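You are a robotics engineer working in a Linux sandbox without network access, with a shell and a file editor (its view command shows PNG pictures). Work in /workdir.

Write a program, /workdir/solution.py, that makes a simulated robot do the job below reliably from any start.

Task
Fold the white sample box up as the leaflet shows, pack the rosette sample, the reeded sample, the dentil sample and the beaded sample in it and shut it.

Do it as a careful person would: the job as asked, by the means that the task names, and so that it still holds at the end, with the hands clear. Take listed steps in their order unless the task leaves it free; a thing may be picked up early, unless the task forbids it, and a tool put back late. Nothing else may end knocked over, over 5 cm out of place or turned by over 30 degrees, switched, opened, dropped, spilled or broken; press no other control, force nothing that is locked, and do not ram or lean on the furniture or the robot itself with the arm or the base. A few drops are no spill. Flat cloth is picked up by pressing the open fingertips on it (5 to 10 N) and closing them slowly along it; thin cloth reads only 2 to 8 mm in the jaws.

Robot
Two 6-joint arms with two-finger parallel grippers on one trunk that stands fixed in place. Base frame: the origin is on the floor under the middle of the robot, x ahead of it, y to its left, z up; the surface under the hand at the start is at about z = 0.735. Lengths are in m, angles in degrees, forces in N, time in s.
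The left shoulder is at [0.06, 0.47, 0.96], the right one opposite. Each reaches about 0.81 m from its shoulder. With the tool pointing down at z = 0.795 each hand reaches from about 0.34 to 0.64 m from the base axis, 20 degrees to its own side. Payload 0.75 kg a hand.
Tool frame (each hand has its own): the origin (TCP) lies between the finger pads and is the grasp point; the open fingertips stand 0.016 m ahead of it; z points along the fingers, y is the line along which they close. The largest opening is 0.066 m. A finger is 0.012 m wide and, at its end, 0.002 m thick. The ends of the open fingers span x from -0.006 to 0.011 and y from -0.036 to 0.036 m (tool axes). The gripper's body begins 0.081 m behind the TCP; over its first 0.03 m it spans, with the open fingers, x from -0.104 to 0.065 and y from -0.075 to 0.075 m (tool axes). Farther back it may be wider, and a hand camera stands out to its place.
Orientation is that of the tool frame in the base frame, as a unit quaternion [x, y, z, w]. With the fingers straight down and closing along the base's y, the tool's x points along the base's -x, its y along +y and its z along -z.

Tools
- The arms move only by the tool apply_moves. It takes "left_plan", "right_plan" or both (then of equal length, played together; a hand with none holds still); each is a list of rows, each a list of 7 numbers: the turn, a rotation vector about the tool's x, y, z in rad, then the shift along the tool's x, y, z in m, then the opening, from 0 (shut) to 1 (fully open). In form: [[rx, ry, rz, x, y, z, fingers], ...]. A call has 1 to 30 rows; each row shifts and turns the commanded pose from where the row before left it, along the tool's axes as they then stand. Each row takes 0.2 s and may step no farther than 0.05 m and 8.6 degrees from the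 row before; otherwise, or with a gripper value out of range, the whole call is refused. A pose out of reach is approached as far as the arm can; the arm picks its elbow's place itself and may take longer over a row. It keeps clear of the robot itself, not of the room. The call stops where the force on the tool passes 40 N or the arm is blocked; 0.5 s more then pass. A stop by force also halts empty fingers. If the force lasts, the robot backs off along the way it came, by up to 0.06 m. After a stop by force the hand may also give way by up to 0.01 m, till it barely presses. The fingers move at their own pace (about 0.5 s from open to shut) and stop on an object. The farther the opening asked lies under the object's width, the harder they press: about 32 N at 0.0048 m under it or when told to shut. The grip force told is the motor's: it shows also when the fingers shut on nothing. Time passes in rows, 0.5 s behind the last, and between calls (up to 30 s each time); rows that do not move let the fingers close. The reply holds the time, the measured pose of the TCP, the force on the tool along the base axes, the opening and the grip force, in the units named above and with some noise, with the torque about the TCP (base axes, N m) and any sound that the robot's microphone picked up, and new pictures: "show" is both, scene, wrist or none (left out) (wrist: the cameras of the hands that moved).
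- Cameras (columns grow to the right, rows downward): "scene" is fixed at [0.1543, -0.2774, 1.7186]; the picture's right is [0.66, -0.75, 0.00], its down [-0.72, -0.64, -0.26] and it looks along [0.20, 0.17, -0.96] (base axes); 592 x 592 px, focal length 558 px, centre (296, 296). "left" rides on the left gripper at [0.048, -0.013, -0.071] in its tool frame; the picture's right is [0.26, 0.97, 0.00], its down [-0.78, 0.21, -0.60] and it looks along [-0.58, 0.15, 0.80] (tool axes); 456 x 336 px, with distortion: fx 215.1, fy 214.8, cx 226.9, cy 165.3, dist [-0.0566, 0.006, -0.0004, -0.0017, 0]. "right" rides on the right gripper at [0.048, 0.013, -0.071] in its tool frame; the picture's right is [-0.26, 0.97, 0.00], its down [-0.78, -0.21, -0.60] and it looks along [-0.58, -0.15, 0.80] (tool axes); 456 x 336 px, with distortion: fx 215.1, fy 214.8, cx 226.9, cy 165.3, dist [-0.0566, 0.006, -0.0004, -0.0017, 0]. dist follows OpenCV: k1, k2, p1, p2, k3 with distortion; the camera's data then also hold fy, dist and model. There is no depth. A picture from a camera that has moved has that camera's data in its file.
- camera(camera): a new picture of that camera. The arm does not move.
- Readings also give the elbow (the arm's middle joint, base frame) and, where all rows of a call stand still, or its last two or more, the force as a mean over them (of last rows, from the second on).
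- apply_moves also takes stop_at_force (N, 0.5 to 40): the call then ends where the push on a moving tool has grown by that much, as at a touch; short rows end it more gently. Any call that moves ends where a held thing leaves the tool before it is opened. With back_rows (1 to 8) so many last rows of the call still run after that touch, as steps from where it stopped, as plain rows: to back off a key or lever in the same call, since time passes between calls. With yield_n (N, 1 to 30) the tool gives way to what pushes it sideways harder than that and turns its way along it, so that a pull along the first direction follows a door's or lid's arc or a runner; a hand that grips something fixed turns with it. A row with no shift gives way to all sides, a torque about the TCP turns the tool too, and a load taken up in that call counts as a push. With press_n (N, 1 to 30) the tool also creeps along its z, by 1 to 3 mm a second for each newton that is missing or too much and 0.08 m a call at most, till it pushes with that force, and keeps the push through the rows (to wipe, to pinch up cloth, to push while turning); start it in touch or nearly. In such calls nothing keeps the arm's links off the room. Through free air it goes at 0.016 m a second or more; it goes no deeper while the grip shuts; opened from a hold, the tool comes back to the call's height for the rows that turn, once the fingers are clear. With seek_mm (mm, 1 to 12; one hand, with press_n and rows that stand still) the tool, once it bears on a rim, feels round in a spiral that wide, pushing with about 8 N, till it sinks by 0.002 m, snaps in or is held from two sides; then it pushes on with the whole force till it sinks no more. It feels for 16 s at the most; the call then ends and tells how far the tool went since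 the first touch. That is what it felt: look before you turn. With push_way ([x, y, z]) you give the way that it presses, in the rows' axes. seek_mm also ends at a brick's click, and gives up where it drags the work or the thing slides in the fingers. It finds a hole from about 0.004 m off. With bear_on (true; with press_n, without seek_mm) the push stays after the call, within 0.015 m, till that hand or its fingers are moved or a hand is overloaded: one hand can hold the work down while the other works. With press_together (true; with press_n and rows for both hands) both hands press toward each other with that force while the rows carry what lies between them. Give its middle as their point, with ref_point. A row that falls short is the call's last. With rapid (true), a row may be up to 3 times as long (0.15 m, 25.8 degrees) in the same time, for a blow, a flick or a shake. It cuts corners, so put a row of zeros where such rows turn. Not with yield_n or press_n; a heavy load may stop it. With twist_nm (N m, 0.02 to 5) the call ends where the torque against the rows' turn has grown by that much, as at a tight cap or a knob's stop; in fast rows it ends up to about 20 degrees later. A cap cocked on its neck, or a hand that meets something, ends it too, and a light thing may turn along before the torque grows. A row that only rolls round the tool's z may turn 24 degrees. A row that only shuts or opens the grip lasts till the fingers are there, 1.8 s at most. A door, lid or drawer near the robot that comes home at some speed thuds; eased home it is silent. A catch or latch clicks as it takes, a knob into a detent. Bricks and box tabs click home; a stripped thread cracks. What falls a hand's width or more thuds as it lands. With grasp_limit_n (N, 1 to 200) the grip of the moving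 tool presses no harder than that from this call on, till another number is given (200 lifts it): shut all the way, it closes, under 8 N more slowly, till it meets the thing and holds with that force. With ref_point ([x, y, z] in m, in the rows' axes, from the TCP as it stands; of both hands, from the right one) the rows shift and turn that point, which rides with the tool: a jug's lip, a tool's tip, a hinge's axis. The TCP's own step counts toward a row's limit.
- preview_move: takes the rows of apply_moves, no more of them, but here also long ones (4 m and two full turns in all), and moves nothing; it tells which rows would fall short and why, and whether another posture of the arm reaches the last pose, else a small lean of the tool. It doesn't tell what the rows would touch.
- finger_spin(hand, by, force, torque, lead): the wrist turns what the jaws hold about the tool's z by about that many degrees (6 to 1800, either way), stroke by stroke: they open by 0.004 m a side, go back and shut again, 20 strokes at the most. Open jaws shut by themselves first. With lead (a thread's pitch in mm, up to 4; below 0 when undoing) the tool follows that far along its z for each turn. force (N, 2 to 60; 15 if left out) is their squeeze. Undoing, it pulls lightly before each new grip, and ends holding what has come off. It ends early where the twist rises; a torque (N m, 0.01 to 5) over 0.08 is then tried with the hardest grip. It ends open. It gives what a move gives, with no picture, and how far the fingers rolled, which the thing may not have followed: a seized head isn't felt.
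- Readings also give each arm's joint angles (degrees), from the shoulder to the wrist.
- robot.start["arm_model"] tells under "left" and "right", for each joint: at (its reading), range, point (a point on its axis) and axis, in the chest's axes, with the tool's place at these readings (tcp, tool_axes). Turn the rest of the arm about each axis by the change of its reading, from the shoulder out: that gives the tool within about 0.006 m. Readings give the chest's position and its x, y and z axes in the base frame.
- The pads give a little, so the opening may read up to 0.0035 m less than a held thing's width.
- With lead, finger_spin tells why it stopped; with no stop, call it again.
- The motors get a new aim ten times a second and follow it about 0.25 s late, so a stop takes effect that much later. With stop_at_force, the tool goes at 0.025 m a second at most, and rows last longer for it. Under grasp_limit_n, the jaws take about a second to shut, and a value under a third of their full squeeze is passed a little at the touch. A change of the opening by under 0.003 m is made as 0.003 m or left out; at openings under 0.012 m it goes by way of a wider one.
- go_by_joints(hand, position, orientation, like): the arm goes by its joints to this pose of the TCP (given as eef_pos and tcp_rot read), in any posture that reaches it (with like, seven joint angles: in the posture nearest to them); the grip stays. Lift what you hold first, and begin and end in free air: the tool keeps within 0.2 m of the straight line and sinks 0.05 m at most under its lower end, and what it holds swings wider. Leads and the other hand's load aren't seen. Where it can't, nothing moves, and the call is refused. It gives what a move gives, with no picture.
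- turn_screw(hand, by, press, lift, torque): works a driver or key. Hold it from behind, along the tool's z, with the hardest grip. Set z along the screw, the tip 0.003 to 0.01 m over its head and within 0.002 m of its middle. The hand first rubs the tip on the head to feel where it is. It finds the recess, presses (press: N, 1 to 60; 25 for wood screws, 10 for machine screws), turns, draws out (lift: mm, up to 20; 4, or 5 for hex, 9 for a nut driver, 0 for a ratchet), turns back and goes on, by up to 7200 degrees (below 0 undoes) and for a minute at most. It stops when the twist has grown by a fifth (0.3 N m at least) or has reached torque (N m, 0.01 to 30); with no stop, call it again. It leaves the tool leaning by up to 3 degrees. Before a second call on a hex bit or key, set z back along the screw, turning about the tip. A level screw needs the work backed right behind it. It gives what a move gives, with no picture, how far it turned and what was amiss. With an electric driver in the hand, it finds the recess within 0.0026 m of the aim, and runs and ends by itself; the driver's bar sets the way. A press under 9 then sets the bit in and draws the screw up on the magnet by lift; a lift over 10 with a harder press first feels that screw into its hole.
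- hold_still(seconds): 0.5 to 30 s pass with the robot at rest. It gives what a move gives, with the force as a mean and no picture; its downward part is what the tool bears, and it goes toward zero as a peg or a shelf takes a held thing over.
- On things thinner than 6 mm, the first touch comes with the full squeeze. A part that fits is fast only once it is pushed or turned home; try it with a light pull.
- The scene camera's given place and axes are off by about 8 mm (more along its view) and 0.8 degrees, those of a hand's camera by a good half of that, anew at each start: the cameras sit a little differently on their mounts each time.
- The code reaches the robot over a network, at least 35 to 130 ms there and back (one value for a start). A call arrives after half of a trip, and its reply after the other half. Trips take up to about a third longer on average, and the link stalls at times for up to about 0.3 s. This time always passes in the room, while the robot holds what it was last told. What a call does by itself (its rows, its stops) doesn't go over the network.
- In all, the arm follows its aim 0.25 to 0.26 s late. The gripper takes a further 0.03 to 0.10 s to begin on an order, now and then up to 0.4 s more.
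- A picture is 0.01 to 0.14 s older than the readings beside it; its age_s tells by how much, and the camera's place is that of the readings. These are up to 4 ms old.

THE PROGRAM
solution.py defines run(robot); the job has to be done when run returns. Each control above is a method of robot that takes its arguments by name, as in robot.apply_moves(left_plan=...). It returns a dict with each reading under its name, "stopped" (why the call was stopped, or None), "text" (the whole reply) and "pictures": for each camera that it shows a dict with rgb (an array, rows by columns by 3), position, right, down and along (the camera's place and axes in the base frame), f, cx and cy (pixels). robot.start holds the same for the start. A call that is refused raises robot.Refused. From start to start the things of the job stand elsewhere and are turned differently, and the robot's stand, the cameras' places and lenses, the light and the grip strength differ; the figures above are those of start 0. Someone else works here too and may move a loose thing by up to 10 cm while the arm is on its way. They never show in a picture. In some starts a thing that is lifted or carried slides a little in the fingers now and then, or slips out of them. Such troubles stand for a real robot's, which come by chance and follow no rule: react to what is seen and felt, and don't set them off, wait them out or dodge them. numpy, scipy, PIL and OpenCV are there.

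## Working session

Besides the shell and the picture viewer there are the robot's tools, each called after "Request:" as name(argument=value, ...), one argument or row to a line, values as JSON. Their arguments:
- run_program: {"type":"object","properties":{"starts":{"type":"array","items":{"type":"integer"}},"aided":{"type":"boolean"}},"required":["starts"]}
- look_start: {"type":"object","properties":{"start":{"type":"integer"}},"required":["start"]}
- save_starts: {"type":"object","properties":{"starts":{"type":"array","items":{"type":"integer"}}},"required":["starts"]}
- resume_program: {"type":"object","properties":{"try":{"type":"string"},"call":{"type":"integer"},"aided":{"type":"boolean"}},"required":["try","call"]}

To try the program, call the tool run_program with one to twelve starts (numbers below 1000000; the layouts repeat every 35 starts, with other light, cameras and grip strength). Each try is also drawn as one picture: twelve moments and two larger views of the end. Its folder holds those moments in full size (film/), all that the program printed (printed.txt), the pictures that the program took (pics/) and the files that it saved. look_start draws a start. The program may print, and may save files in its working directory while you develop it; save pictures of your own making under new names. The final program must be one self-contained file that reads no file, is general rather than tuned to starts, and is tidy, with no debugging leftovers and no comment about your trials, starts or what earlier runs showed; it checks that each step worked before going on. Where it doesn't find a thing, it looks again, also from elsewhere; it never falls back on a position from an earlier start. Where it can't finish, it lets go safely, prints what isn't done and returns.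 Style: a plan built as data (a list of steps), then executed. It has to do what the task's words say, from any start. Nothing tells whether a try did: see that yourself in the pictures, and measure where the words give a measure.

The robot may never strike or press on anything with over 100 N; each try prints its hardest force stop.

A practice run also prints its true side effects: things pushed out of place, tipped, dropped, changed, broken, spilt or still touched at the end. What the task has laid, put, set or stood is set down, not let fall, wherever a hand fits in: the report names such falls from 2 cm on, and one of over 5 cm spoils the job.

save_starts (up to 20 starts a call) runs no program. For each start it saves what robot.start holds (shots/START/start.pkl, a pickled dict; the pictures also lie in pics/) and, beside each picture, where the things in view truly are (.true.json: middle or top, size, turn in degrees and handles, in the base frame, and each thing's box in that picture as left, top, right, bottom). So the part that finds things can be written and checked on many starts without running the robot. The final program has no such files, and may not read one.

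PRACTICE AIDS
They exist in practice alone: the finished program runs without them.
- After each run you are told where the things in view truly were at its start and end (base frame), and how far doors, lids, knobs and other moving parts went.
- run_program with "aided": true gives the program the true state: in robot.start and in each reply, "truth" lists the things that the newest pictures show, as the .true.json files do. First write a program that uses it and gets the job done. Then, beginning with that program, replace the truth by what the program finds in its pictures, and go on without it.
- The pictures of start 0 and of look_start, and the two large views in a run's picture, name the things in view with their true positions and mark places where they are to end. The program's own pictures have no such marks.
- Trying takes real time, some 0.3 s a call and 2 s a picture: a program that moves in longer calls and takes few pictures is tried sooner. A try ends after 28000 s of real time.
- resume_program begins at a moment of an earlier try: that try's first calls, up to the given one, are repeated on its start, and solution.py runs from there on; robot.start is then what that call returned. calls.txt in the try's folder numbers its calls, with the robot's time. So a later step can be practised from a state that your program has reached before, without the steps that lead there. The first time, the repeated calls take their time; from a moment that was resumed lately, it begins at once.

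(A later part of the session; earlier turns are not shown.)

```bash
cd /workdir; ls; wc -l src/*.py main.py; cat build.sh; diff main.py /tmp/final_v3.py && echo same; cat src/f_fold.py
```

```text
__pycache__
build.sh
cal1.pkl
cal1.py
cal2.py
cal3.py
dev.py
devrun.py
dv.py
e1.py
e2.py
ed.py
fing.py
jumps.py
kin.py
last.sh
m2.py
main.py
mock.py
mock2.py
mock3.py
mont.py
mot.py
ops.py
pics
reach.py
rect.py
rect2.py
runs
search.py
shots
solution.py
src
start0
t1.py
t10.py
t11.py
t12.py
t13.py
t14.py
t15.py
t16.py
t17.py
t18.py
t19.py
t2.py
t20.py
t21.py
t22.py
t23.py
t24.py
t25.py
t26.py
t27.py
t28.py
t3.py
t4.py
t40.py
t5.py
t6.py
t7.py
t8.py
t9.py
tile.py
v
vis.py
   493 src/a_base.py
   139 src/b_box.py
   267 src/c_vision.py
    54 src/d_calib.py
   272 src/e_job.py
   567 src/f_fold.py
  1792 main.py
  3584 total
cd /workdir; cat src/[a-z]_*.py > main.py
same


# -------------------------------------------------------------------------------------- the job

BEHIND_FRONT = Hold(-0.008, 0.028, 14, lean=42, bracket=180)
LOCKED = {**{hinge: 90 for hinge in PANELS if hinge.endswith(("side", "ear", "front wall"))}, "inner wall": 180}
OVER_LID = (0.07, 0.06)             # the point (v, z) to look at while the lid stands open
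SPAN = 0.036                        # the opening of the jaws that tuck the flap in


def on_lid(wall, lid, along, off=0.0):
    """Point (v, z) so far along the lid from its hinge and so far off its middle plane, inward."""
    return (np.array([BACK, CARD / 2]) + (LID - BACK) * arrow(wall)
            + along * arrow(wall + lid) + off * arrow(wall + lid + 90))


def on_flap(wall, lid, flap, along, off=0.0):
    total = wall + lid + flap
    return on_lid(wall, lid, FLAP - LID) + along * arrow(total) + off * arrow(total + 90)


def on_inner_wall(wall, curl, along, off=0.0):
    """Point (v, z) so far along the inner wall and so far off its middle plane, outward."""
    front = 180 - wall
    return (np.array([FRONT, CARD / 2]) + (FRONT - FOLD) * arrow(front)
            + (FOLD - INNER) * arrow(front - share_of_top(curl))
            + along * arrow(front - curl) + off * arrow(front - curl + 90))


def between(keys, count):
    """Even steps from each row of keys to the next; count tells how many for a pair."""
    keys = np.array(keys, float)
    return [[start + (end - start) * t for t in steps(0, 1, count(start, end))] for start, end in zip(keys, keys[1:])]


class Job(Bench):
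    """The steps of the job. Each looks first, does what is left to do and checks it."""

    def survey(self):
        self.calibration = Calibration([self.left, self.right])
        self.left.start()
        self.right.start()
        self.find_box()
        self.calibrate(6)

    def clear_bench(self):
        self.left.park()
        if self.tray_home is None:
            self.tray_home = self.look_for_tray()
        self.move_tray(ASIDE)

    def lay_blank(self):
        self.stage(FOR_LEFT_SIDE, self.left)
        self.calibrate(6)

    def pinch_up(self, hand, hinge, edge, outward, width):
        """Start a flat panel's fold: one finger stands behind its crease, the other lifts its edge."""
        azimuth = self.box.yaw + outward
        out, inner = heading(azimuth), -outer_finger(azimuth)
        wide = width + 0.014
        level = np.degrees(0.0021 / wide)
        way = Way(self.box.at(*edge, CARD) - out * (width + 0.008), leaning(azimuth, level), wide, inner)
        hand.travel(way.shifted(UP * 0.03), grasp_limit_n=14)
        hand.move(way.shifted(UP * 0.005), stride=0.008, free=True)
        hand.settle(0.001)
        hand.move(replace(way, rows=3), replace(way, force=-UP * 4, rows=2))
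        way = way.shifted(out * 0.006, opening=width + 0.002, force=-UP * 4, rows=4)
        hand.move(way)
        way = replace(way, force=-UP * 10, rows=2)
        hand.move(way)
        way = replace(way, squeeze=True, rows=4)
        hand.move(way)
        with suppress(Trouble):
            hand.move(*(replace(way, axes=leaning(azimuth, lean), rows=1) for lean in steps(level, -42, 18)))
            hand.order = hand.opening / WIDEST
            hand.move(replace(way, axes=leaning(azimuth, -42), opening=hand.opening + 0.004,
                              force=np.zeros(3), squeeze=False, rows=2))
        hand.order = hand.opening / WIDEST
        free = hand.aimed()
        hand.move(free.shifted(UP * 0.004, rows=2),
                  free.shifted(UP * 0.04 - out * 0.01, axes=leaning(azimuth, -28), rows=4))
        self.box = self.box.folded({hinge: 18})

    def start_fold(self, station, hand, hinge, edge, outward, width):
        """Pinch a panel up till its edge stands high enough for a finger to get under it."""
        self.stage(station, hand)
        for _ in range(4):
            if self.look(hand, edge[1] * 0.6, twice=True)[hinge] > 9:
                return
            self.pinch_up(hand, hinge, edge, outward, width)
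        raise Trouble(f"the {hinge} stays flat")

    def start_side(self, sign):
        station, hand = (FOR_SIDES, self.right) if sign > 0 else (FOR_LEFT_SIDE, self.left)
        self.start_fold(station, hand, f"{SIDES[sign]} side", (sign * 0.139, 0), 90 - 90 * sign, 0.048)

    @staticmethod
    def sweep(hand, crease, outward, top, seconds):
        """Get a finger under a started panel and sweep it well past its place, since card springs back."""
        out, toward = heading(outward), 90 * hand.sign

        def way(angle, radius=0.038, push=0.0):
            radial, normal = (arrow(a) @ [out, UP] for a in (angle, angle + 90))
            return Way(crease + radial * radius - normal * CARD / 2, leaning(toward, 44), 0.02, outer_finger(toward),
                       normal * push, 1)

        hand.approach(way(0, 0.06).shifted(UP * 0.008, rows=0), 0.026)
        hand.move(way(0, 0.04).shifted(UP * 0.0055, rows=4))
        hand.move(*(way(angle, push=2.5) for angle in np.linspace(16, top, top // 6 + 1)))
        hand.settle(0.0015)
        hand.rig.wait(seconds)
        hand.extra = np.zeros(6)
        hand.move(*(way(angle) for angle in steps(top, top / 2, 7)), replace(way(top / 2, 0.068), rows=3))

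    def fold_side(self, sign):
        hand, hinge = self.right if sign > 0 else self.left, f"{SIDES[sign]} side"
        self.stage(FOR_SIDES, hand, Hold(0, 0, 9))
        box = self.look(hand, 0)
        self.box = box.folded({hinge: 86, **{f"{SIDES[sign]} {end} ear": -10 for end in ("front", "back")}})
        self.sweep(hand, box.at(sign * SIDE, 0, CARD / 2), box.yaw + 90 - 90 * sign, 144, 12)
        self.expect(hinge, 78, hand, 0)

    def expect(self, hinge, least, *viewpoint):
        angle = self.look(*viewpoint, twice=True)[hinge]
        if angle < least:
            raise Trouble(f"the {hinge} stands at {angle:.0f} degrees")

    def roll_panel(self, hand, way, start, top, force, back=0.04, seconds=12):
        """Take a free panel by its faces, swing it round its crease, hold it there and ease it back."""
        self.grip(hand, way(start), 0.04, back, force)
        hand.move(*(way(angle) for angle in steps(start, top, (top - start) / 6.3)))
        self.check_grip(hand)
        self.rig.wait(seconds)
        hand.move(*(way(angle) for angle in steps(top, 0.6 * top, 8)))
        self.check_grip(hand)
        self.let_go(hand, way(0.6 * top), 0.016, back + 0.005)

    def fold_ear(self, sign, end):
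        hand, hinge = self.left if end > 0 else self.right, f"{SIDES[sign]} {'back' if end > 0 else 'front'} ear"
        self.stage(FOR_FRONT, hand, Hold(0, -0.145 if end > 0 else 0.15, 8))
        box = self.look(hand, 0.07 * end, twice=self.box[hinge] > 30)
        self.box = box.folded({hinge: 45})

        def way(angle, jaw):
            azimuth = box.yaw + end * (90 + sign * angle)
            return Way(box.at(sign * SIDE, end * EAR, 0.031) + heading(azimuth) * 0.036, tool(azimuth + jaw), rows=1)

        jaw = max((90, -90),
                  key=lambda jaw: min(20, hand.margin([way(angle, jaw) for angle in range(-10, 147, 12)])) - jaw / 90)
        self.roll_panel(hand, lambda angle: way(angle, jaw), box[hinge], 146, 8, 0.035)
        self.box = box.folded({hinge: 87})

    def start_front(self):
        self.start_fold(FOR_FRONT, self.right, "inner wall", (0, -0.170), -90, 0.045)

    def break_front(self):
        """Loosen the creases along the front wall's top; stiff, they would push the ears in and not bend."""
        hand = self.right
        self.stage(FOR_FRONT, hand, Hold(0, -0.084, 12, lean=35))
        box = self.look(hand, -0.05)
        self.sweep(hand, box.at(0, FOLD - 0.005, 0.004), box.yaw - 90, 120, 8)
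        self.box = box.folded({"inner wall": 68})
        self.expect("inner wall", 45, hand, -0.05)

    def lift_front(self):
        """Take the inner wall and stand the front wall up by it; that sinks half way back."""
        hand, top = self.right, 86
        self.stage(FOR_FRONT, hand, BEHIND_FRONT)
        box = self.look(hand, -0.05, twice=True)
        start = box["front wall"]
        if start > 38:
            return

        def way(wall):
            curl = min(box["inner wall"], 106 - wall)
            return Way(box.at(0.036, *on_inner_wall(wall, curl, 0.024)),
                       leaning(box.yaw - 90, 90 - wall - curl), rows=1)

        self.roll_panel(hand, way, start, top, 12)
        self.box = box.folded({"front wall": 50, "inner wall": 48})
        self.expect("front wall", 32, hand, -0.05)

    def roll_front(self):
        """One finger rolls the inner wall over the ears while the other pushes the front wall upright."""
        hand, u = self.right, 0.05
        self.stage(FOR_FRONT, hand, BEHIND_FRONT)
        box = self.box
        toward = box.yaw - 90
        outer = outer_finger(toward)

        def way(wall, curl, push=2):
            points = 180 - wall - curl
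            tip = on_inner_wall(wall, curl, 0.03, CARD / 2) - 0.002 * arrow(60) * np.clip(points / 90, 0, 1)
            span = tip - [FRONT, CARD / 2] - 0.024 * arrow(180 - wall) - CARD / 2 * arrow(270 - wall)
            lean = np.clip(np.degrees(np.arctan2(span[1], span[0])), 0, 60)
            return Way(box.at(u, *tip), leaning(toward, lean), min(np.linalg.norm(span), 0.056), -outer,
                       box.way(0, *arrow(points - 90)) * push, 1)

        keys = [(45, 35), (60, 90), (88, 105), (90, 135), (90, 160)]
        if box["front wall"] < 80:
            self.rig.clicks = 0
        hand.travel(way(*keys[0], 0), grasp_limit_n=30)
        hand.settle(0.002)
        for part in between(keys, lambda start, end: 12):
            hand.move(*(way(*key) for key in part), pardons=3)
        self.box = box.folded({"front wall": 90, "inner wall": 180, "left front ear": 90, "right front ear": 90})
        astride = Way(box.at(u, FRONT - CARD / 2, 0.022), leaning(toward, 0), 0.026, outer, rows=2)
        hand.move(astride, pardons=2, grasp_limit_n=200)
        low = astride.shifted(-UP * 0.013, force=-UP * 3, rows=5)
        hand.move(low, pardons=2)
        hand.move(replace(low, opening=0.018, force=np.zeros(3), rows=2),
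                  replace(low, opening=0.0095, force=np.zeros(3), squeeze=True, rows=4), pardons=2)
        self.rig.wait(3)
        self.check_grip(hand, 0.0095)

    def press_tabs(self, top):
        """Bear down on the inner wall and let it play in the right hand's jaws till its tabs drop in."""
        holding = replace(self.right.aimed(), force=-UP * 2, rows=1)
        for shift in (0, 0.003, -0.003):
            self.left.press(top + self.box.way(0, shift), tool(135, 34), 14)
            for opening in (0, 0.0097, 0):
                self.right.move(replace(holding, opening=opening), pardons=2, grasp_limit_n=4)
                self.rig.wait(4)
                if self.rig.clicks:
                    return

    def lock_front(self):
        """While the right hand keeps the double wall together, the left presses its tabs into the base."""
        left, right = self.left, self.right
        right.unstrain()
        right.move(replace(right.aimed(), force=-UP * 2, rows=2), pardons=2)
        top = right.fingertip() + self.box.way(-0.104, 0.0015)
        try:
            self.press_tabs(np.append(top[:2], TABLE + 0.053))
            right.move(replace(right.aimed(), opening=0.03, rows=2), pardons=2)
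            left.move(replace(left.aimed(), force=-UP * 16, rows=3))
            self.rig.wait(6)
        finally:
            with suppress(Trouble):
                left.park()
                self.let_go(right, right.aimed(), 0.06, 0.09)
            self.recover()
        if not self.rig.clicks:
            raise Trouble("the tabs don't click home")
        self.expect("front wall", 80, right, -0.02)
        self.box, self.locked = self.box.folded(LOCKED), set(LOCKED)

    def start_flap(self):
        self.start_fold(FOR_LID, self.left, "lid flap", (0, 0.290), 90, 0.038)

    def under_lid(self, tip, lean, push, wall_and_lid):
        """Shut fingers that push the lid from behind, at a point (v, z)."""
        return Way(self.box.at(0, *tip), leaning(self.box.yaw + 90, lean), rows=1,
                   force=self.box.way(0, *arrow(wall_and_lid + 90)) * push)

    def raise_back(self):
        """Get under the flap and lift the lid till the back wall is upright; it sinks half way back."""
        hand = self.left
        self.stage(FOR_LID, hand, Hold(0, -0.01, 10))
        box = self.look(hand, 0.15)

        def way(wall, lid, flap, lean, depth, push=1.5):
            tip = on_flap(wall, lid, flap, 0.038, -0.0035) - depth * arrow(max(wall + lid + flap, 108 - lean))
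            return self.under_lid(np.maximum(tip, [0, 0.004]), lean, push, wall + lid)

        hand.approach(replace(self.under_lid((0.302, 0.007), 45, 0, 0), rows=0), 0.027, grasp_limit_n=30)
        hand.move(replace(self.under_lid((0.285, 0.004), 45, 0, 0), rows=4))
        keys = [(0, 0, 18, 45, 0.006), (2, 2, 22, 45, 0.014), (8, 5, 24, 55, 0.024), (20, 7, 24, 62, 0.026),
                (50, 8, 22, 62, 0.024), (88, 9, 22, 55, 0.022)]
        self.box = box.folded({"back wall": 43, "lid flap": 22})
        for part in between(keys, lambda start, end: max(5, (end - start)[:2].sum() / 2)):
            hand.move(*(way(*key) for key in part))
        self.rig.wait(10)
        hand.move(*(way(*key, push=0) for key in between([keys[-1], (35, 0, 18, 62, 0.02)], lambda *_: 16)[0]))
        hand.move(hand.aimed().backed(0.05))
        self.expect("back wall", 30, hand, *OVER_LID)

    def look_at_lid(self):
        return self.look(self.left, *OVER_LID, twice=True)

    def fold_wing(self, sign):
        hand, hinge = self.left, f"{SIDES[sign]} lid wing"
        self.stage(FOR_LID, hand, Hold(0, -0.01, 10))
        for top in (162, 166, None):
            box = self.look_at_lid()
            if box[hinge] > 85:
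                return
            if not top:
                raise Trouble(f"the {hinge} stands at {box[hinge]:.0f} degrees")
            slope = box["back wall"] + box["lid"]
            along, inward, outward = box.way(0, *arrow(slope)), box.way(0, *arrow(slope + 90)), box.way(sign, 0)
            crease = box.at(sign * WING, *on_lid(box["back wall"], box["lid"], 0.221 - LID))

            def way(angle, jaw):
                radial, normal = (arrow(a) @ [outward, inward] for a in (angle, angle + 90))
                fingers = -(arrow(8) @ [along, radial])
                axes = np.column_stack([np.cross(normal * jaw, fingers), normal * jaw, fingers])
                return Way(crease + radial * 0.037, axes, rows=1)

            jaw = max((1, -1), key=lambda jaw: hand.margin([way(angle, jaw) for angle in range(0, top + 1, 11)]))
            self.roll_panel(hand, lambda angle: way(angle, jaw), box[hinge], top, 30)
            self.box = box.folded({hinge: 88})

    def fold_flap(self):
        """The flap is left short of square, so that it will press on the front wall and hold the lid."""
        hand = self.left
        self.stage(FOR_LID, hand, Hold(0, -0.01, 10))
        for top in (101, 104, None):
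            box = self.look_at_lid()
            start = box["lid flap"]
            if start > 52:
                return
            if not top:
                raise Trouble(f"the lid flap stands at {start:.0f} degrees")

            def way(flap):
                wall = box["back wall"] - 10 * np.clip((flap - start) / (top - start), 0, 1)
                return Way(box.at(0, *on_flap(wall, box["lid"], flap, 0.024)),
                           leaning(box.yaw + 90, 90 - wall - box["lid"] - flap), rows=1)

            self.roll_panel(hand, way, start, top, 10, seconds=8)
            self.box = box.folded({"lid flap": 59, "back wall": box["back wall"] - 7})

    def close_view(self, pose, distance=0.23):
        return self.view_of(self.right, np.append(pose[:2], TABLE), distance, 22, (0, 25, 50, 90))

    def look_for_sample(self, name):
        """Find a sample where the hand last had it, on the tray or near it."""
        if name in self.lost:
            for distance in (0.23, 0.28):
                view = self.close_view(self.lost[name], distance)
                pose, score = find_relief(view, self.patterns[name], self.lost[name])
                if score > 0.5 and self.box.surrounds(np.append(pose[:2], TABLE)):
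                    return pose
        tray, box = np.append(self.tray[:2], TABLE), self.box.at(0, 0)
        places = [(tray, 0.3, 0.2), (tray, 0.42, 0.2), ((tray + box) / 2, 0.4, 0.2), (box - [0, 0.12, 0], 0.36, 0.2)]
        if name in self.lost:
            places.insert(0, (np.append(self.lost[name][:2], TABLE), 0.26, 0.04))
        for point, distance, span in places:
            pose, score = find_sample(self.view_of(self.right, point, distance, 22), name, point, span)
            if score > 0.45 and not self.box.surrounds(np.append(pose[:2], TABLE)):
                view = self.close_view(pose)
                pose, score = find_sample(view, name, pose, 0.03)
                if score > 0.55:
                    self.patterns[name] = relief(view, pose, (SAMPLES[name].size[:2] * 400).astype(int))
                    return pose
        raise Trouble(f"the {name} sample is not to be seen")

    def pack(self, name):
        """Carry a sample to its slot, low and never over another one. One that has slipped is taken up anew."""
        hand, kind = self.right, SAMPLES[name]
        self.stage(FOR_LID, hand)
        box, width, pose = self.box, kind.size[1], self.look_for_sample(name)
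        slot = Way(box.at(*kind.slot, CARD + 0.004), tool(box.yaw + 180))
        point = np.append(pose[:2], TABLE + TRAY_FLOOR + 0.004)
        inside = box.surrounds(point)
        jaw = box.yaw + 180 if inside else 135
        way = Way(point, tool(jaw if kind.rounded else jaw + wrap(2 * (pose[2] + 90 - jaw)) / 2))
        self.grip(hand, way, width + (0.012 if inside else 0.02), 0.06 if inside else 0.035, 20, width)
        try:
            if inside:
                hand.move(way.shifted(UP * 0.012))
            else:
                near = slot.shifted(box.way(0, -0.14 - kind.slot[1], 0.027))
                hand.move(way.shifted(UP * 0.026), near, stride=0.03, free=True)
                self.check_grip(hand, width)
                hand.move(near.shifted(UP * 0.035), slot.shifted(UP * 0.062), free=True)
            hand.move(slot.shifted(UP * 0.012), stride=0.012, free=True)
            hand.settle(0.0025)
            hand.move(replace(slot, rows=6), replace(slot, force=-UP * 2, rows=2))
            self.check_grip(hand, width)
        finally:
            turn = rotvec(hand.pose(hand.joints())[1] @ way.axes.T)[2]
            self.lost[name] = np.append(hand.fingertip()[:2], pose[2] + np.degrees(turn))
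        self.let_go(hand, slot, width + 0.008, 0.065)
        if np.linalg.norm(self.look(hand).at(*kind.slot) - box.at(*kind.slot)) > 0.012:
            raise Trouble("the box has been moved from under the sample")

    def behind_lid(self, wall, lid, off=0.0):
        """One finger on the lid; as that comes down, the other one opens out to stand behind the back wall."""
        total = wall + lid
        lean = np.interp(total, [25, 50, 100, 125, 150], [66, 62, 52, 39, 38])
        tip = on_lid(wall, lid, 0.05, -CARD / 2 - off) + 0.002 * arrow(-lean) * np.clip((170 - total) / 80, 0, 1)
        behind = on_lid(wall, lid, 0)[0] + np.interp(total, [145, 151], [0.010, 0.002])
        opening = max(0, min((behind - tip[0]) / arrow(lean)[0], (total - 108) * 0.003))
        return replace(self.under_lid(tip, lean, 2, total), opening=opening, finger=-outer_finger(self.box.yaw + 90))

    def lower_lid(self):
        """Push the back wall upright by the lid, and the lid two thirds down."""
        hand, wall, lid = self.left, self.box["back wall"] - 3, self.box["lid"]

        def scoop(wall, lid, lean):
            tip = on_lid(wall, lid, 0.135, -0.0035) - 0.02 * arrow(max(wall + lid, 108 - lean))
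            return self.under_lid(tip, lean, 1.5, wall + lid)

        low = wall + lid < 55
        first = replace(scoop(wall, lid, 60) if low else self.behind_lid(wall, lid, 0.006), force=np.zeros(3), rows=0)
        hand.travel(first.shifted(self.box.way(0, 0.06)), self.headroom, grasp_limit_n=200)
        hand.move(first, stride=0.012, free=True)
        hand.settle(0.002)
        if low:
            keys = between([(wall, lid, 60), (55, lid + 3, 62)], lambda start, end: (end - start)[0] / 2)[0]
            hand.move(*(scoop(*key) for key in keys), replace(self.behind_lid(55, lid + 3), rows=6))
            wall, lid = 55, lid + 3
        upright = lid + (89 - wall) * 0.3
        keys = [(wall, lid), ((wall + 89) / 2, lid + 2), (89, upright), (89, max(62, upright + 2))]
        for part in between(keys, lambda start, end: (end - start).sum() / 2.5):
            hand.move(*(self.behind_lid(*key) for key in part), pardons=2)

    def over_front(self, height, push=0.0):
        """One finger over the front wall and the other one level with it over the lid."""
        toward = self.box.yaw - 90
        return Way(self.box.at(0, FRONT + 0.002, 0.05 + height), leaning(toward, 0), SPAN, outer_finger(toward),
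                   -UP * push)

    def tuck_flap(self):
        """One finger keeps the lid's edge down while the other one folds the flap and leads it into the box."""
        hand, box = self.right, self.box
        toward = box.yaw - 90

        def astride(lid, flap):
            tip = on_flap(90, lid, flap, 0.024, -CARD / 2)
            depth = (tip - on_lid(90, lid, 0, -CARD / 2)) @ arrow(180 + lid)
            return Way(box.at(0, *tip), leaning(toward, np.degrees(np.arcsin(depth / SPAN)) + lid - 90), SPAN,
                       outer_finger(toward), box.way(0, *arrow(lid - 90)) * np.interp(flap, [55, 90], [0, 3]), 1)

        over = astride(67, 42).shifted(box.way(0, *arrow(67)) * 0.045, rows=0)
        hand.move(hand.aimed().backed(0.06), over.shifted(box.way(0, -0.08)), over, free=True)
        hand.settle(0.002)
        hand.move(replace(astride(67, 42), rows=10))
        hand.settle(0.0015)
        for part in between([(67, 42), (68, 103), (78, 100)], lambda start, end: 14):
            hand.move(*(astride(*key) for key in part), pardons=2)
        hand.move(replace(self.over_front(0.024), rows=8), pardons=2)

    def press_lid(self):
        """Press the lid down till the other finger meets the front wall, and hold it while its creases set."""
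        hand = self.right
        hand.settle(0.002)
        hand.move(replace(self.over_front(0, 3), rows=14), pardons=2)
        self.rig.wait(12)
        gap = hand.fingertip()[2] - self.over_front(0).point[2]
        hand.move(replace(self.over_front(0.04), rows=4), pardons=2)
        if gap > 0.007:
            raise Trouble("the lid doesn't go right down")

    def shut(self):
        """The right hand keeps the box from sliding while the left one lowers the lid; then they swap parts."""
        left, right = self.left, self.right
        right.park(self.headroom)
        if self.look_at_lid().is_shut:
            left.park()
            right.travel(self.over_front(0.028))
            self.press_lid()
        else:
            self.stage(FOR_LID, left)
            left.park(self.headroom)
            stop = Way(self.box.at(0, FRONT - 0.004, 0.035), leaning(self.box.yaw - 90, 45))
            right.travel(stop.backed(0.01))
            right.settle(0.002)
            right.move(replace(stop, rows=3))
            self.lower_lid()
            self.tuck_flap()
            self.press_lid()
            right.park()
            left.move(left.aimed().backed(0.04), pardons=2)
        self.park()
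        self.box = self.box.folded({"back wall": 88, "lid": 92, "lid flap": 88})
        self.check_shut()

    def check_shut(self):
        self.park()
        self.rig.wait(5)
        box = self.look(self.left if self.box.y > 0.03 else self.right, 0.02, 0.05, twice=True)
        if not box.is_shut:
            self.box = box.folded({"lid flap": 52})
            raise Trouble("the lid has sprung open")

    def push_box_away(self):
        """Push the shut box along by its front till the tray's place is free."""
        hand = self.right
        self.left.park()
        for _ in range(3):
            box = self.look(hand, 0, 0.04)
            way = self.tray_home[1] + 0.16 - box.at(0, FRONT)[1]
            if way < 0.01:
                return self.check_shut()
            start = Way(box.at(0, FRONT - 0.026, 0.02), tool(box.yaw + 180, 35, box.yaw - 90), WIDEST)
            hand.approach(start)
            hand.move(start.shifted(box.way(0, way + 0.02)), stride=0.01)
            self.box = box.placed(box.pose + box.way(0, way))
        raise Trouble("the box is in the tray's way")

    def return_tray(self):
        self.left.park()
        self.move_tray(self.tray_home)

    def recover(self):
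        """Open on whatever is held, draw back along the fingers and park."""
        for hand in sorted((self.left, self.right), key=lambda hand: hand.pressing):
            with suppress(Trouble, self.rig.robot.Refused):
                if not hand.parked and not hand.pressing and 0.0008 < hand.opening < WIDEST - 0.002:
                    self.let_go(hand, hand.aimed(), min(WIDEST, hand.opening + 0.012), 0.02)
            with suppress(Trouble, self.rig.robot.Refused):
                if hand.unsure and hand.fingertip()[2] > TABLE + self.headroom + 0.04:
                    hand.start()
                hand.park(self.headroom)


# A step names the hinges that it leaves in doubt, and how many steps to go back if it fails.
Step = namedtuple("Step", "name action arguments loose back", defaults=((), {}, 0))
TRIES = 3
ROLL = {"front wall": (0, 96), "inner wall": (0, 180)}
COVER = {"back wall": (0, 90), "lid flap": (-24, 96)}
SHUT = {"back wall": (0, 96), "lid": (0, 96)}

PLAN = [
    Step("find the blank and calibrate the arms", Job.survey),
    Step("draw the tray aside", Job.clear_bench),
    Step("lay the blank between the arms", Job.lay_blank, back=2),
    *(Step(f"start the {SIDES[sign]} side", Job.start_side, (sign,), {f"{SIDES[sign]} side": (0, 96)})
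      for sign in (-1, 1)),
    *(Step(f"fold up the {SIDES[sign]} side", Job.fold_side, (sign,), {f"{SIDES[sign]} side": (0, 96)})
      for sign in (-1, 1)),
    *(Step(f"fold in the {SIDES[sign]} {name} ear", Job.fold_ear, (sign, end), {f"{SIDES[sign]} {name} ear": (-24, 96)})
      for name, end in (("front", -1), ("back", 1)) for sign in (1, -1)),
    Step("start the front wall", Job.start_front, loose={"inner wall": (0, 96)}),
    Step("loosen the front wall's creases", Job.break_front, loose={"inner wall": (0, 96)}, back=1),
    Step("stand the front wall up", Job.lift_front, loose=ROLL),
    Step("roll the front wall over", Job.roll_front, loose=ROLL, back=1),
    Step("lock the front wall's tabs", Job.lock_front, loose=ROLL, back=2),
    Step("get at the lid's edge", Job.start_flap, loose=COVER),
    Step("raise the back wall", Job.raise_back, loose=COVER, back=1),
    *(Step(f"fold the {SIDES[sign]} wing", Job.fold_wing, (sign,), {**COVER, f"{SIDES[sign]} lid wing": (0, 105)})
      for sign in (1, -1)),
    Step("fold the lid's flap", Job.fold_flap, loose=COVER),
    *(Step(f"pack the {name} sample", Job.pack, (name,)) for name in SAMPLES),
    Step("shut the box", Job.shut, loose=SHUT),
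    Step("make room for the tray", Job.push_box_away, loose=SHUT, back=1),
    Step("put the tray back", Job.return_tray),
]


def attempt(job, step):
    job.loose = step.loose
    try:
        step.action(job, *step.arguments)
        return True
    except (Trouble, ValueError, job.rig.robot.Refused) as trouble:
        print(f"{step.name}: {trouble}")
        job.recover()
        return False


def run(robot):
    job, number, failures = Job(robot), 0, Counter()
    while number < len(PLAN) and failures[number] < TRIES:
        if attempt(job, PLAN[number]):
            number += 1
        else:
            failures[number] += 1
            number -= PLAN[number].back if failures[number] < TRIES else 0
    job.recover()
    if number < len(PLAN):
        print("Not done:", "; ".join(step.name for step in PLAN[number:]))
    else:
        print("The box is folded, packed and shut.")
```

```bash
cd /workdir; cat src/e_job.py; cat t40.py; cat dv.py
```

```text
# ------------------------------------------------------------------------------ looking, moving

# Where the box stands for each part of the work: x, y, yaw.
FOR_LEFT_SIDE = (0.318, 0.04, -90.0)
FOR_SIDES = (0.318, -0.03, -90.0)
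FOR_FRONT = (0.355, -0.01, 0.0)
FOR_LID = (0.35, -0.06, 0.0)
ASIDE = (0.42, -0.43)               # where the tray waits meanwhile

CAMERA, GAZE = np.array([0.048, 0.0, -0.071]), np.array([-0.37, 0.0, 0.929])     # in the tool's axes
HAND_CORNERS = np.array([(x, y * side, z) for side in (1, -1) for x, y, z in (
    (0, 0.036, 0.016), (0, 0.075, -0.081), (-0.104, 0.025, -0.085), (-0.104, 0.025, -0.135), (0.065, 0.03, -0.06))])
Hold = namedtuple("Hold", "u v force lean bracket", defaults=(22, 0))


def stance(point, axes, distance):
    """The way from which a hand's camera sees a point clear of the fingers."""
    return Way(point + axes @ (FINGERTIP - CAMERA - GAZE * distance), axes, WIDEST)


def in_free_air(way):
    """Whether the whole hand stays above the robot's own platform and short of the leaflet."""
    x, _, z = (way.tcp + HAND_CORNERS @ way.axes.T).T
    return z.min() > TABLE + 0.115 and x.min() > 0.17 and x.max() < 0.61


class Bench:
    """What the robot knows of the things on the table, and how it looks at them and shifts them."""

    def __init__(self, robot):
        self.rig = Rig(robot)
        self.left, self.right = self.rig.left, self.rig.right
        self.eyes = [None, self.left, self.right]       # whose camera to search with next; None is the fixed one
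        self.box, self.hold, self.calibration = Box(), None, None
        self.loose = {}             # the hinges being worked on, and between which angles each may stand
        self.locked = set()         # the hinges that can no longer move
        self.tray = self.tray_home = None
        self.lost = {}              # the pose in which each sample has left the jaws
        self.patterns = {}          # what each sample's top looks like

    @property
    def headroom(self):
        """Height over the table at which the fingers pass over the box."""
        return 0.21 if self.box["back wall"] > 10 and self.box["lid"] < 75 else 0.11

    def park(self):
        for hand in sorted((self.left, self.right), key=lambda hand: hand.pressing):
            hand.park(self.headroom)

    def scene(self):
        return View(self.rig.robot.camera(camera="scene")["pictures"]["scene"])

    def picture(self, hand, way=None):
        if way:
            hand.travel(way, self.headroom)
        self.rig.wait(0.5)
        return View(self.rig.robot.camera(camera=hand.side)["pictures"][hand.side], hand)

    def view_of(self, hand, point, distance=0.33, lean=24, sides=(50, 90)):
        """A picture of a point, taken from the hand's own side."""
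        ways = [stance(point, tool(90, lean + more, toward * hand.sign), distance)
                for more in (0, 8, 17, 28) for toward in sides]
        return self.picture(hand, max(ways, key=lambda way: min(3, hand.margin([way]))))

    def calibrate(self, count):
        """Take pictures of the flat blank from postures of all sorts, and fit the arms to them."""
        calibration, earlier = self.calibration, len(self.calibration.shots)
        calibration.begin(self.box)
        for hand in (self.left, self.right):
            self.park()
            if sum(calibration.add(self.picture(hand, way)) for way in self.postures(hand, count)) < count // 2:
                raise Trouble("the blank is not where it seemed to be")
        self.park()
        if np.percentile(calibration.solve()[earlier:], 80) > 40:
            raise Trouble("the pictures of the blank don't agree")
        self.box = Box(*calibration.poses[-1])

    def postures(self, hand, count):
        """Ways to look at the blank that differ as much as they can, in a short round."""
        ways = [stance(self.box.at(0, v), tool(jaw, lean, toward * hand.sign), distance)
                for jaw in range(0, 360, 45) for v, distance in ((-0.03, 0.25), (0.14, 0.25), (0.06, 0.42))
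                for lean, toward in ((0, 0), (35, 90), (52, 70), (45, 120), (30, 0), (30, 180), (25, -70))]
        ways = [way for way in ways if in_free_air(way) and way.point[1] * -hand.sign < 0.2 and hand.margin([way]) > 6]
        if len(ways) < 3:
            raise Trouble("the blank is out of the hand's sight")
        joints = np.array([hand.posture(way) for way in ways]) * [3, 3, 2, 1.5, 1.5, 0.8]
        gaps = np.linalg.norm(joints[:, None] - joints, axis=2)
        chosen = [gaps.sum(axis=1).argmin()]
        while len(chosen) < min(count, len(ways)):
            chosen.append(gaps[chosen].min(axis=0).argmax())
        tour = [chosen.pop(0)]
        while chosen:
            tour.append(chosen.pop(gaps[tour[-1], chosen].argmin()))
        return [ways[i] for i in tour]

    def find_box(self):
        """Search the whole table for the box, with one camera after the other."""
        self.park()
        anywhere = self.box.placed((0.40, 0.08, 0))
        for _ in range(3):
            hand = self.eyes.pop(0)
            self.eyes.append(hand)
            view = self.view_of(hand, anywhere.at(0, 0.1 * hand.sign), 0.45) if hand else self.scene()
            self.park()
            box = search_box(view, anywhere, (0.3, 180), (0.015, 6))[0]
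            fit = fit_box([view], box, camera_slack=(0.005, 0.01), reach=14)
            if fit.matched * fit.agreement > 110:
                self.box = fit.box
                return
        raise Trouble("the box is not to be seen")

    def read_box(self, views):
        """Fit the box to pictures. Given two of them, all angles of the loose hinges are tried."""
        loose = list(self.loose.items()) if len(views) > 1 else []

        def fitted(box):
            box = fit_box(views, box).box
            if len(loose) > 1:
                box = scan_hinges(views, box, dict(loose[:2]), 8)
            for hinge in loose:
                box = scan_hinges(views, box, dict([hinge]), 3)
            return fit_box(views, box, sorted({*box.angles, *dict(loose)} - self.locked), reach=6)

        fit = fitted(self.box)
        if fit.matched < 100 or fit.agreement < 0.8:
            moved = search_box(views[0], self.box, (0.14, 40), (0.01, 5))[0]
            fit = max(fit, fitted(moved), key=lambda fit: fit.matched * fit.agreement)
        return fit

    def look(self, hand, v=0.05, z=0.0, twice=False):
        """Bring the box's pose and angles up to date from above it; look from elsewhere if need be."""
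        for shift, distance in ((0, 0.33), (0.06, 0.42), (-0.05, 0.36)):
            before, views = self.box, []
            for aside, lean in ((-0.04, 16), (0.02, 40)):
                point = before.at(0, v + shift, z) + [0, aside * hand.sign, 0]
                views.append(self.view_of(hand, point, distance, lean))
                if len(views) > twice:
                    fit = self.read_box(views)
                    if fit.agreement > 0.85:
                        break
            if fit.matched >= 60 and fit.agreement >= 0.65:
                self.box = fit.box
                if np.linalg.norm(fit.box.at(0, v) - before.at(0, v)) < 0.05:
                    return self.box
        self.find_box()
        raise Trouble("the box is not where it was")

    def stage(self, station, worker, hold=None):
        """Have the box at a station, with the other hand holding it down or out of the way."""
        helper = self.rig.other(worker)
        if hold and hold == self.hold and helper.pressing:
            return
        if hold:
            self.park()
        else:
            helper.park(self.headroom)
        for _ in range(12):
            off = self.look(helper if hold else worker).pose - station
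            if np.abs(off[:2]).max() < (0.035 if self.box["lid"] > 30 else 0.014) and abs(wrap(off[2])) < 7:
                break
            self.park()
            (self.carry if max(self.box["left side"], self.box["right side"]) > 75 else self.slide)(station)
            self.park()
        else:
            raise Trouble("the box can't be brought to its place")
        if hold:
            toward = 90 * helper.sign
            helper.press(self.box.at(hold.u, hold.v, CARD), tool(90 + hold.bracket, hold.lean, toward), hold.force)
            self.hold = hold

    @staticmethod
    def drag(hand, start, end, axes):
        hand.press(start, axes, 6)
        hand.move(Way(end, axes, force=-UP * 6), stride=0.012)
        hand.lift()

    def slide(self, station):
        """Slide the flat blank under one fingertip, or turn it under two, which it follows only in part."""
        middle, goal = (box.at(0, 0.058, CARD) for box in (self.box, Box(*station)))
        turn = wrap(station[2] - self.box.yaw)
        if abs(turn) < 6 or np.linalg.norm(goal - middle) > 0.05:
            hand = self.left if middle[1] > -0.03 else self.right
            self.drag(hand, middle, goal, tool(90, 20, 110 * hand.sign))
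            turn = 0
        else:
            turn = np.clip(turn, -45, 45)
            self.twist(middle, goal, turn * 1.4)
        yaw = self.box.yaw + turn
        self.box = self.box.placed((*(goal - 0.058 * heading(yaw + 90))[:2], yaw))

    def twist(self, middle, goal, sweep):
        """Move two fingertips round a middle that goes to a goal. They push ahead too, so as not to dig in."""
        times, paths = steps(0, 1, max(abs(sweep) / 5, np.linalg.norm(goal - middle) / 0.008)), []
        for hand in (self.left, self.right):
            axes = tool(90, 20, 110 * hand.sign)
            points = [middle + (goal - middle) * t + hand.sign * 0.085 * heading(90 + sweep * (t - 0.5))
                      for t in (0, *times)]
            paths.append([Way(end, axes, force=2.5 * (end - start) / np.linalg.norm(end - start) - 5 * UP, rows=1)
                          for start, end in zip(points, points[1:])])
            hand.press(points[0], axes, 5)
        with suppress(Trouble):
            self.rig.together(*paths)
        self.left.lift()
        self.right.lift()

    def carry(self, station):
        """Take the box by a standing side and slide it over the table."""
        change = np.append(station[:2] - self.box.pose[:2], wrap(station[2] - self.box.yaw))
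        times = steps(0, 1, max(3, abs(change[2]) / 5, np.linalg.norm(change[:2]) / 0.007))
        boxes = [self.box.placed(self.box.pose + change * [min(1, t / 0.6), min(1, t / 0.6), t]) for t in (0, *times)]
        options = [(hand, [Way(box.at(sign * 0.0925, v, 0.028), tool(box.yaw + jaw), rows=1) for box in boxes])
                   for hand in (self.right, self.left) for sign, side in SIDES.items()
                   for v in (0, -0.03, 0.03) for jaw in (0, 180) if self.box[f"{side} side"] > 75]
        hand, path = max(options, key=lambda option: self.ease(*option))
        self.grip(hand, path[0], 0.03, 0.035, 10)
        hand.move(*path[1:])
        hand.settle(0.0015)
        self.box = boxes[-1]
        self.let_go(hand, path[-1], 0.016, 0.04)

    @staticmethod
    def ease(hand, path):
        """How well a low path keeps off the joints' limits and the robot's own platform."""
        return min(15, hand.margin(path[::3] + path[-1:]), 600 * (min(way.point[0] for way in path) - 0.248))

    def grip(self, hand, way, opening, back, force, width=CARD):
        """Come along the fingers to a way and shut them on what is there."""
        ready = replace(way, opening=opening, rows=0)
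        hand.travel(ready.backed(back), self.headroom, grasp_limit_n=force)
        hand.move(ready, stride=0.011, free=True)
        hand.settle(0.0015)
        hand.move(replace(way, rows=1))
        for _ in range(4):
            if hand.reading("finger_force") < 3 or hand.opening > width + 0.004:
                self.rig.wait(1)
        self.check_grip(hand, width)

    @staticmethod
    def check_grip(hand, width=CARD):
        if not max(0.0008, width - 0.005) < hand.opening < width + 0.004:
            raise Slipped(f"the jaws read {hand.opening * 1000:.0f} mm in place of {width * 1000:.0f}")

    @staticmethod
    def let_go(hand, way, opening, back):
        hand.extra = np.zeros(6)
        hand.move(replace(way, opening=opening, squeeze=False, rows=2), pardons=2)
        hand.move(way.backed(back, opening=opening, squeeze=False, rows=3))

    def look_for_tray(self):
        if self.tray is None:
            self.tray = find_tray(self.scene(), (0.42, -0.2), 0.22)[0]
        for distance, span in ((0.33, 0.15), (0.45, 0.28), (0.33, 0.15)):
            view = self.view_of(self.right, np.append(self.tray[:2], TABLE), distance)
            pose, score = find_tray(view, self.tray, span)
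            if score > 0.5:
                near, self.tray = np.linalg.norm(pose[:2] - self.tray[:2]) < 0.06, pose
                if near:
                    return pose
        self.tray = None
        raise Trouble("the tray is not to be seen")

    def move_tray(self, goal):
        """Draw the tray along with a fingertip set in its middle."""
        for _ in range(3):
            pose = self.look_for_tray()
            if np.linalg.norm(pose[:2] - goal[:2]) < 0.015:
                return
            self.tray = np.append(goal[:2], pose[2])
            self.drag(self.right, *(np.append(end[:2], TABLE + TRAY_FLOOR) for end in (pose, goal)), tool(120))
        raise Trouble("the tray doesn't follow the finger")
from dv import *
import re
for run in sorted(glob.glob('runs/053_start*'))+['runs/056_start154','runs/056_start174']:
    L=open(run+'/log.txt').read(); c={int(a):int(b) for a,b in re.findall(r'== (\d+) .*? call (\d+)',L)}
    if 10 not in c: continue
    out=[]
    for st,end in((8,'front'),(10,'back')):
        f=[f for f in sorted(glob.glob(run+'/views/*_box.pkl')) if int(f.split('/')[-1][:4])>c[st]][0]
        vs,T,(pose,ang),_=loadviews(f)
        for side in('left','right'):
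            h=f'{side} {end} ear'; b=M.Box(*pose,ang).folded({h:45}); b=M.fit_box(vs,b).box
            r=M.scan_hinges(vs,b,{h:(-24,96)},3); r=M.fit_box(vs,r,[h],reach=6).box
            out.append(f"{T[h]['now']:.0f}>{r[h]:.0f}")
    print(run,out,flush=True)
"dev helpers for offline vision"
import pickle,json,glob,sys,time,numpy as np,cv2
import main as M
np.set_printoptions(precision=3,suppress=True,linewidth=170)
class Fake:
    def __init__(s,start): s.start=start
def labels(v):
    im=np.clip(v.colour*[163,124,79],0,255).astype(np.uint8); o=(im*.6).astype(np.uint8)
    o[v.card]+=np.uint8([0,0,100]); o[v.wood]+=np.uint8([0,60,0])
    for p in np.rint(v.edges).astype(int): o[p[1],p[0]]=(255,255,0)
    return o[...,::-1].copy()
def overlay(v,box,cam=None,sc=2,im=None):
    cam=cam or v.camera
    im=np.clip(v.colour*[163,124,79],0,255).astype(np.uint8)[...,::-1] if im is None else im
    im=cv2.resize(im,None,fx=sc,fy=sc,interpolation=cv2.INTER_CUBIC)
    for p in np.rint((v.edges+.5)*sc-.5).astype(int): im[p[1],p[0]]=(0,255,255)
    for p in cam.silhouette(box)[1]: cv2.circle(im,tuple(int(x) for x in np.rint((p+.5)*sc-.5)),1,(255,0,0),-1)
    return im
def mosaic(ims,cols,out='/tmp/t.png',sc=1):
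    H=max(i.shape[0] for i in ims);W=max(i.shape[1] for i in ims); m=np.zeros((-(-len(ims)//cols)*H,cols*W,3),np.uint8)
    for k,i in enumerate(ims): m[k//cols*H:k//cols*H+i.shape[0],k%cols*W:k%cols*W+i.shape[1]]=i
    cv2.imwrite(out,cv2.resize(m,None,fx=sc,fy=sc,interpolation=cv2.INTER_AREA))
def truth0(k):
    T={}
    for c in('scene','left','right'):
        for t in json.load(open(f'/workdir/shots/{k}/pics/000_{c}.true.json'))['things']: T[t['name']]=t
    return T
class FH:
    def __init__(s,k,side,joints,true,mount):
        s.arm=M.Arm(pickle.load(open(f'/workdir/shots/{k%35}/start.pkl','rb')),side); s.j=joints; s.true=s.arm.corrected(np.r_[true,np.zeros(6)]) if isinstance(true,np.ndarray) else true; s.mount=mount; s.side=side
    def joints(s): return s.j
def loadview(f):
    raw,h,T,fresh,*more=pickle.load(open(f,'rb')); k=int(f.split('start')[1].split('/')[0].split('_')[0])
    return M.View(raw,h and FH(k,*h)),T,fresh,more
def loadviews(f):
    v,T,fresh,(bx,doubt,*more)=loadview(f); k=int(f.split('start')[1].split('/')[0].split('_')[0])
    return [M.View(raw,FH(k,*h)) for raw,h in (more[0] if more else [])]+[v],T,bx,doubt
def truebox(T,ang={}):
    t=T['box']; return M.Box(*t['centre'][:2],t['yaw'],{**ang,**{n:x['now'] for n,x in T.items() if 'now' in x}})
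def rgb(v): return np.clip(v.colour*[163,124,79],0,255).astype(np.uint8)[...,::-1].copy()
def jlog(run):
    f=open(run+'/joints.pkl','rb'); L=[]
    while True:
        try: L.append(pickle.load(f))
        except EOFError: return L
def calviews(run):
    "views taken while calibrating, as lists per series"
    k=int(run.split('start')[1]); rig=M.Rig(Fake(pickle.load(open(f'/workdir/shots/{k%35}/start.pkl','rb')))); out=[]; last=-99
    files=[f for f in sorted(glob.glob(run+'/pics/*.png')) if 'scene' not in f and '/000_' not in f]
    for f,(n,fr,hs) in zip(files,[x for x in jlog(run) if x[1][-1]=='picture']):
        if fr[-2]=='calibrate':
            i=int('right' in f); h=(rig.left,rig.right)[i]; d=hs[i]
            p=json.load(open(f[:-3]+'json')); p['rgb']=cv2.imread(f)[...,::-1]; h.joints=lambda d=d:d['q']; v=M.View(p,h); v.raw=p; v.d=d
            if n-last>12: out.append([])
            out[-1].append(v); last=n
    return rig,out
```

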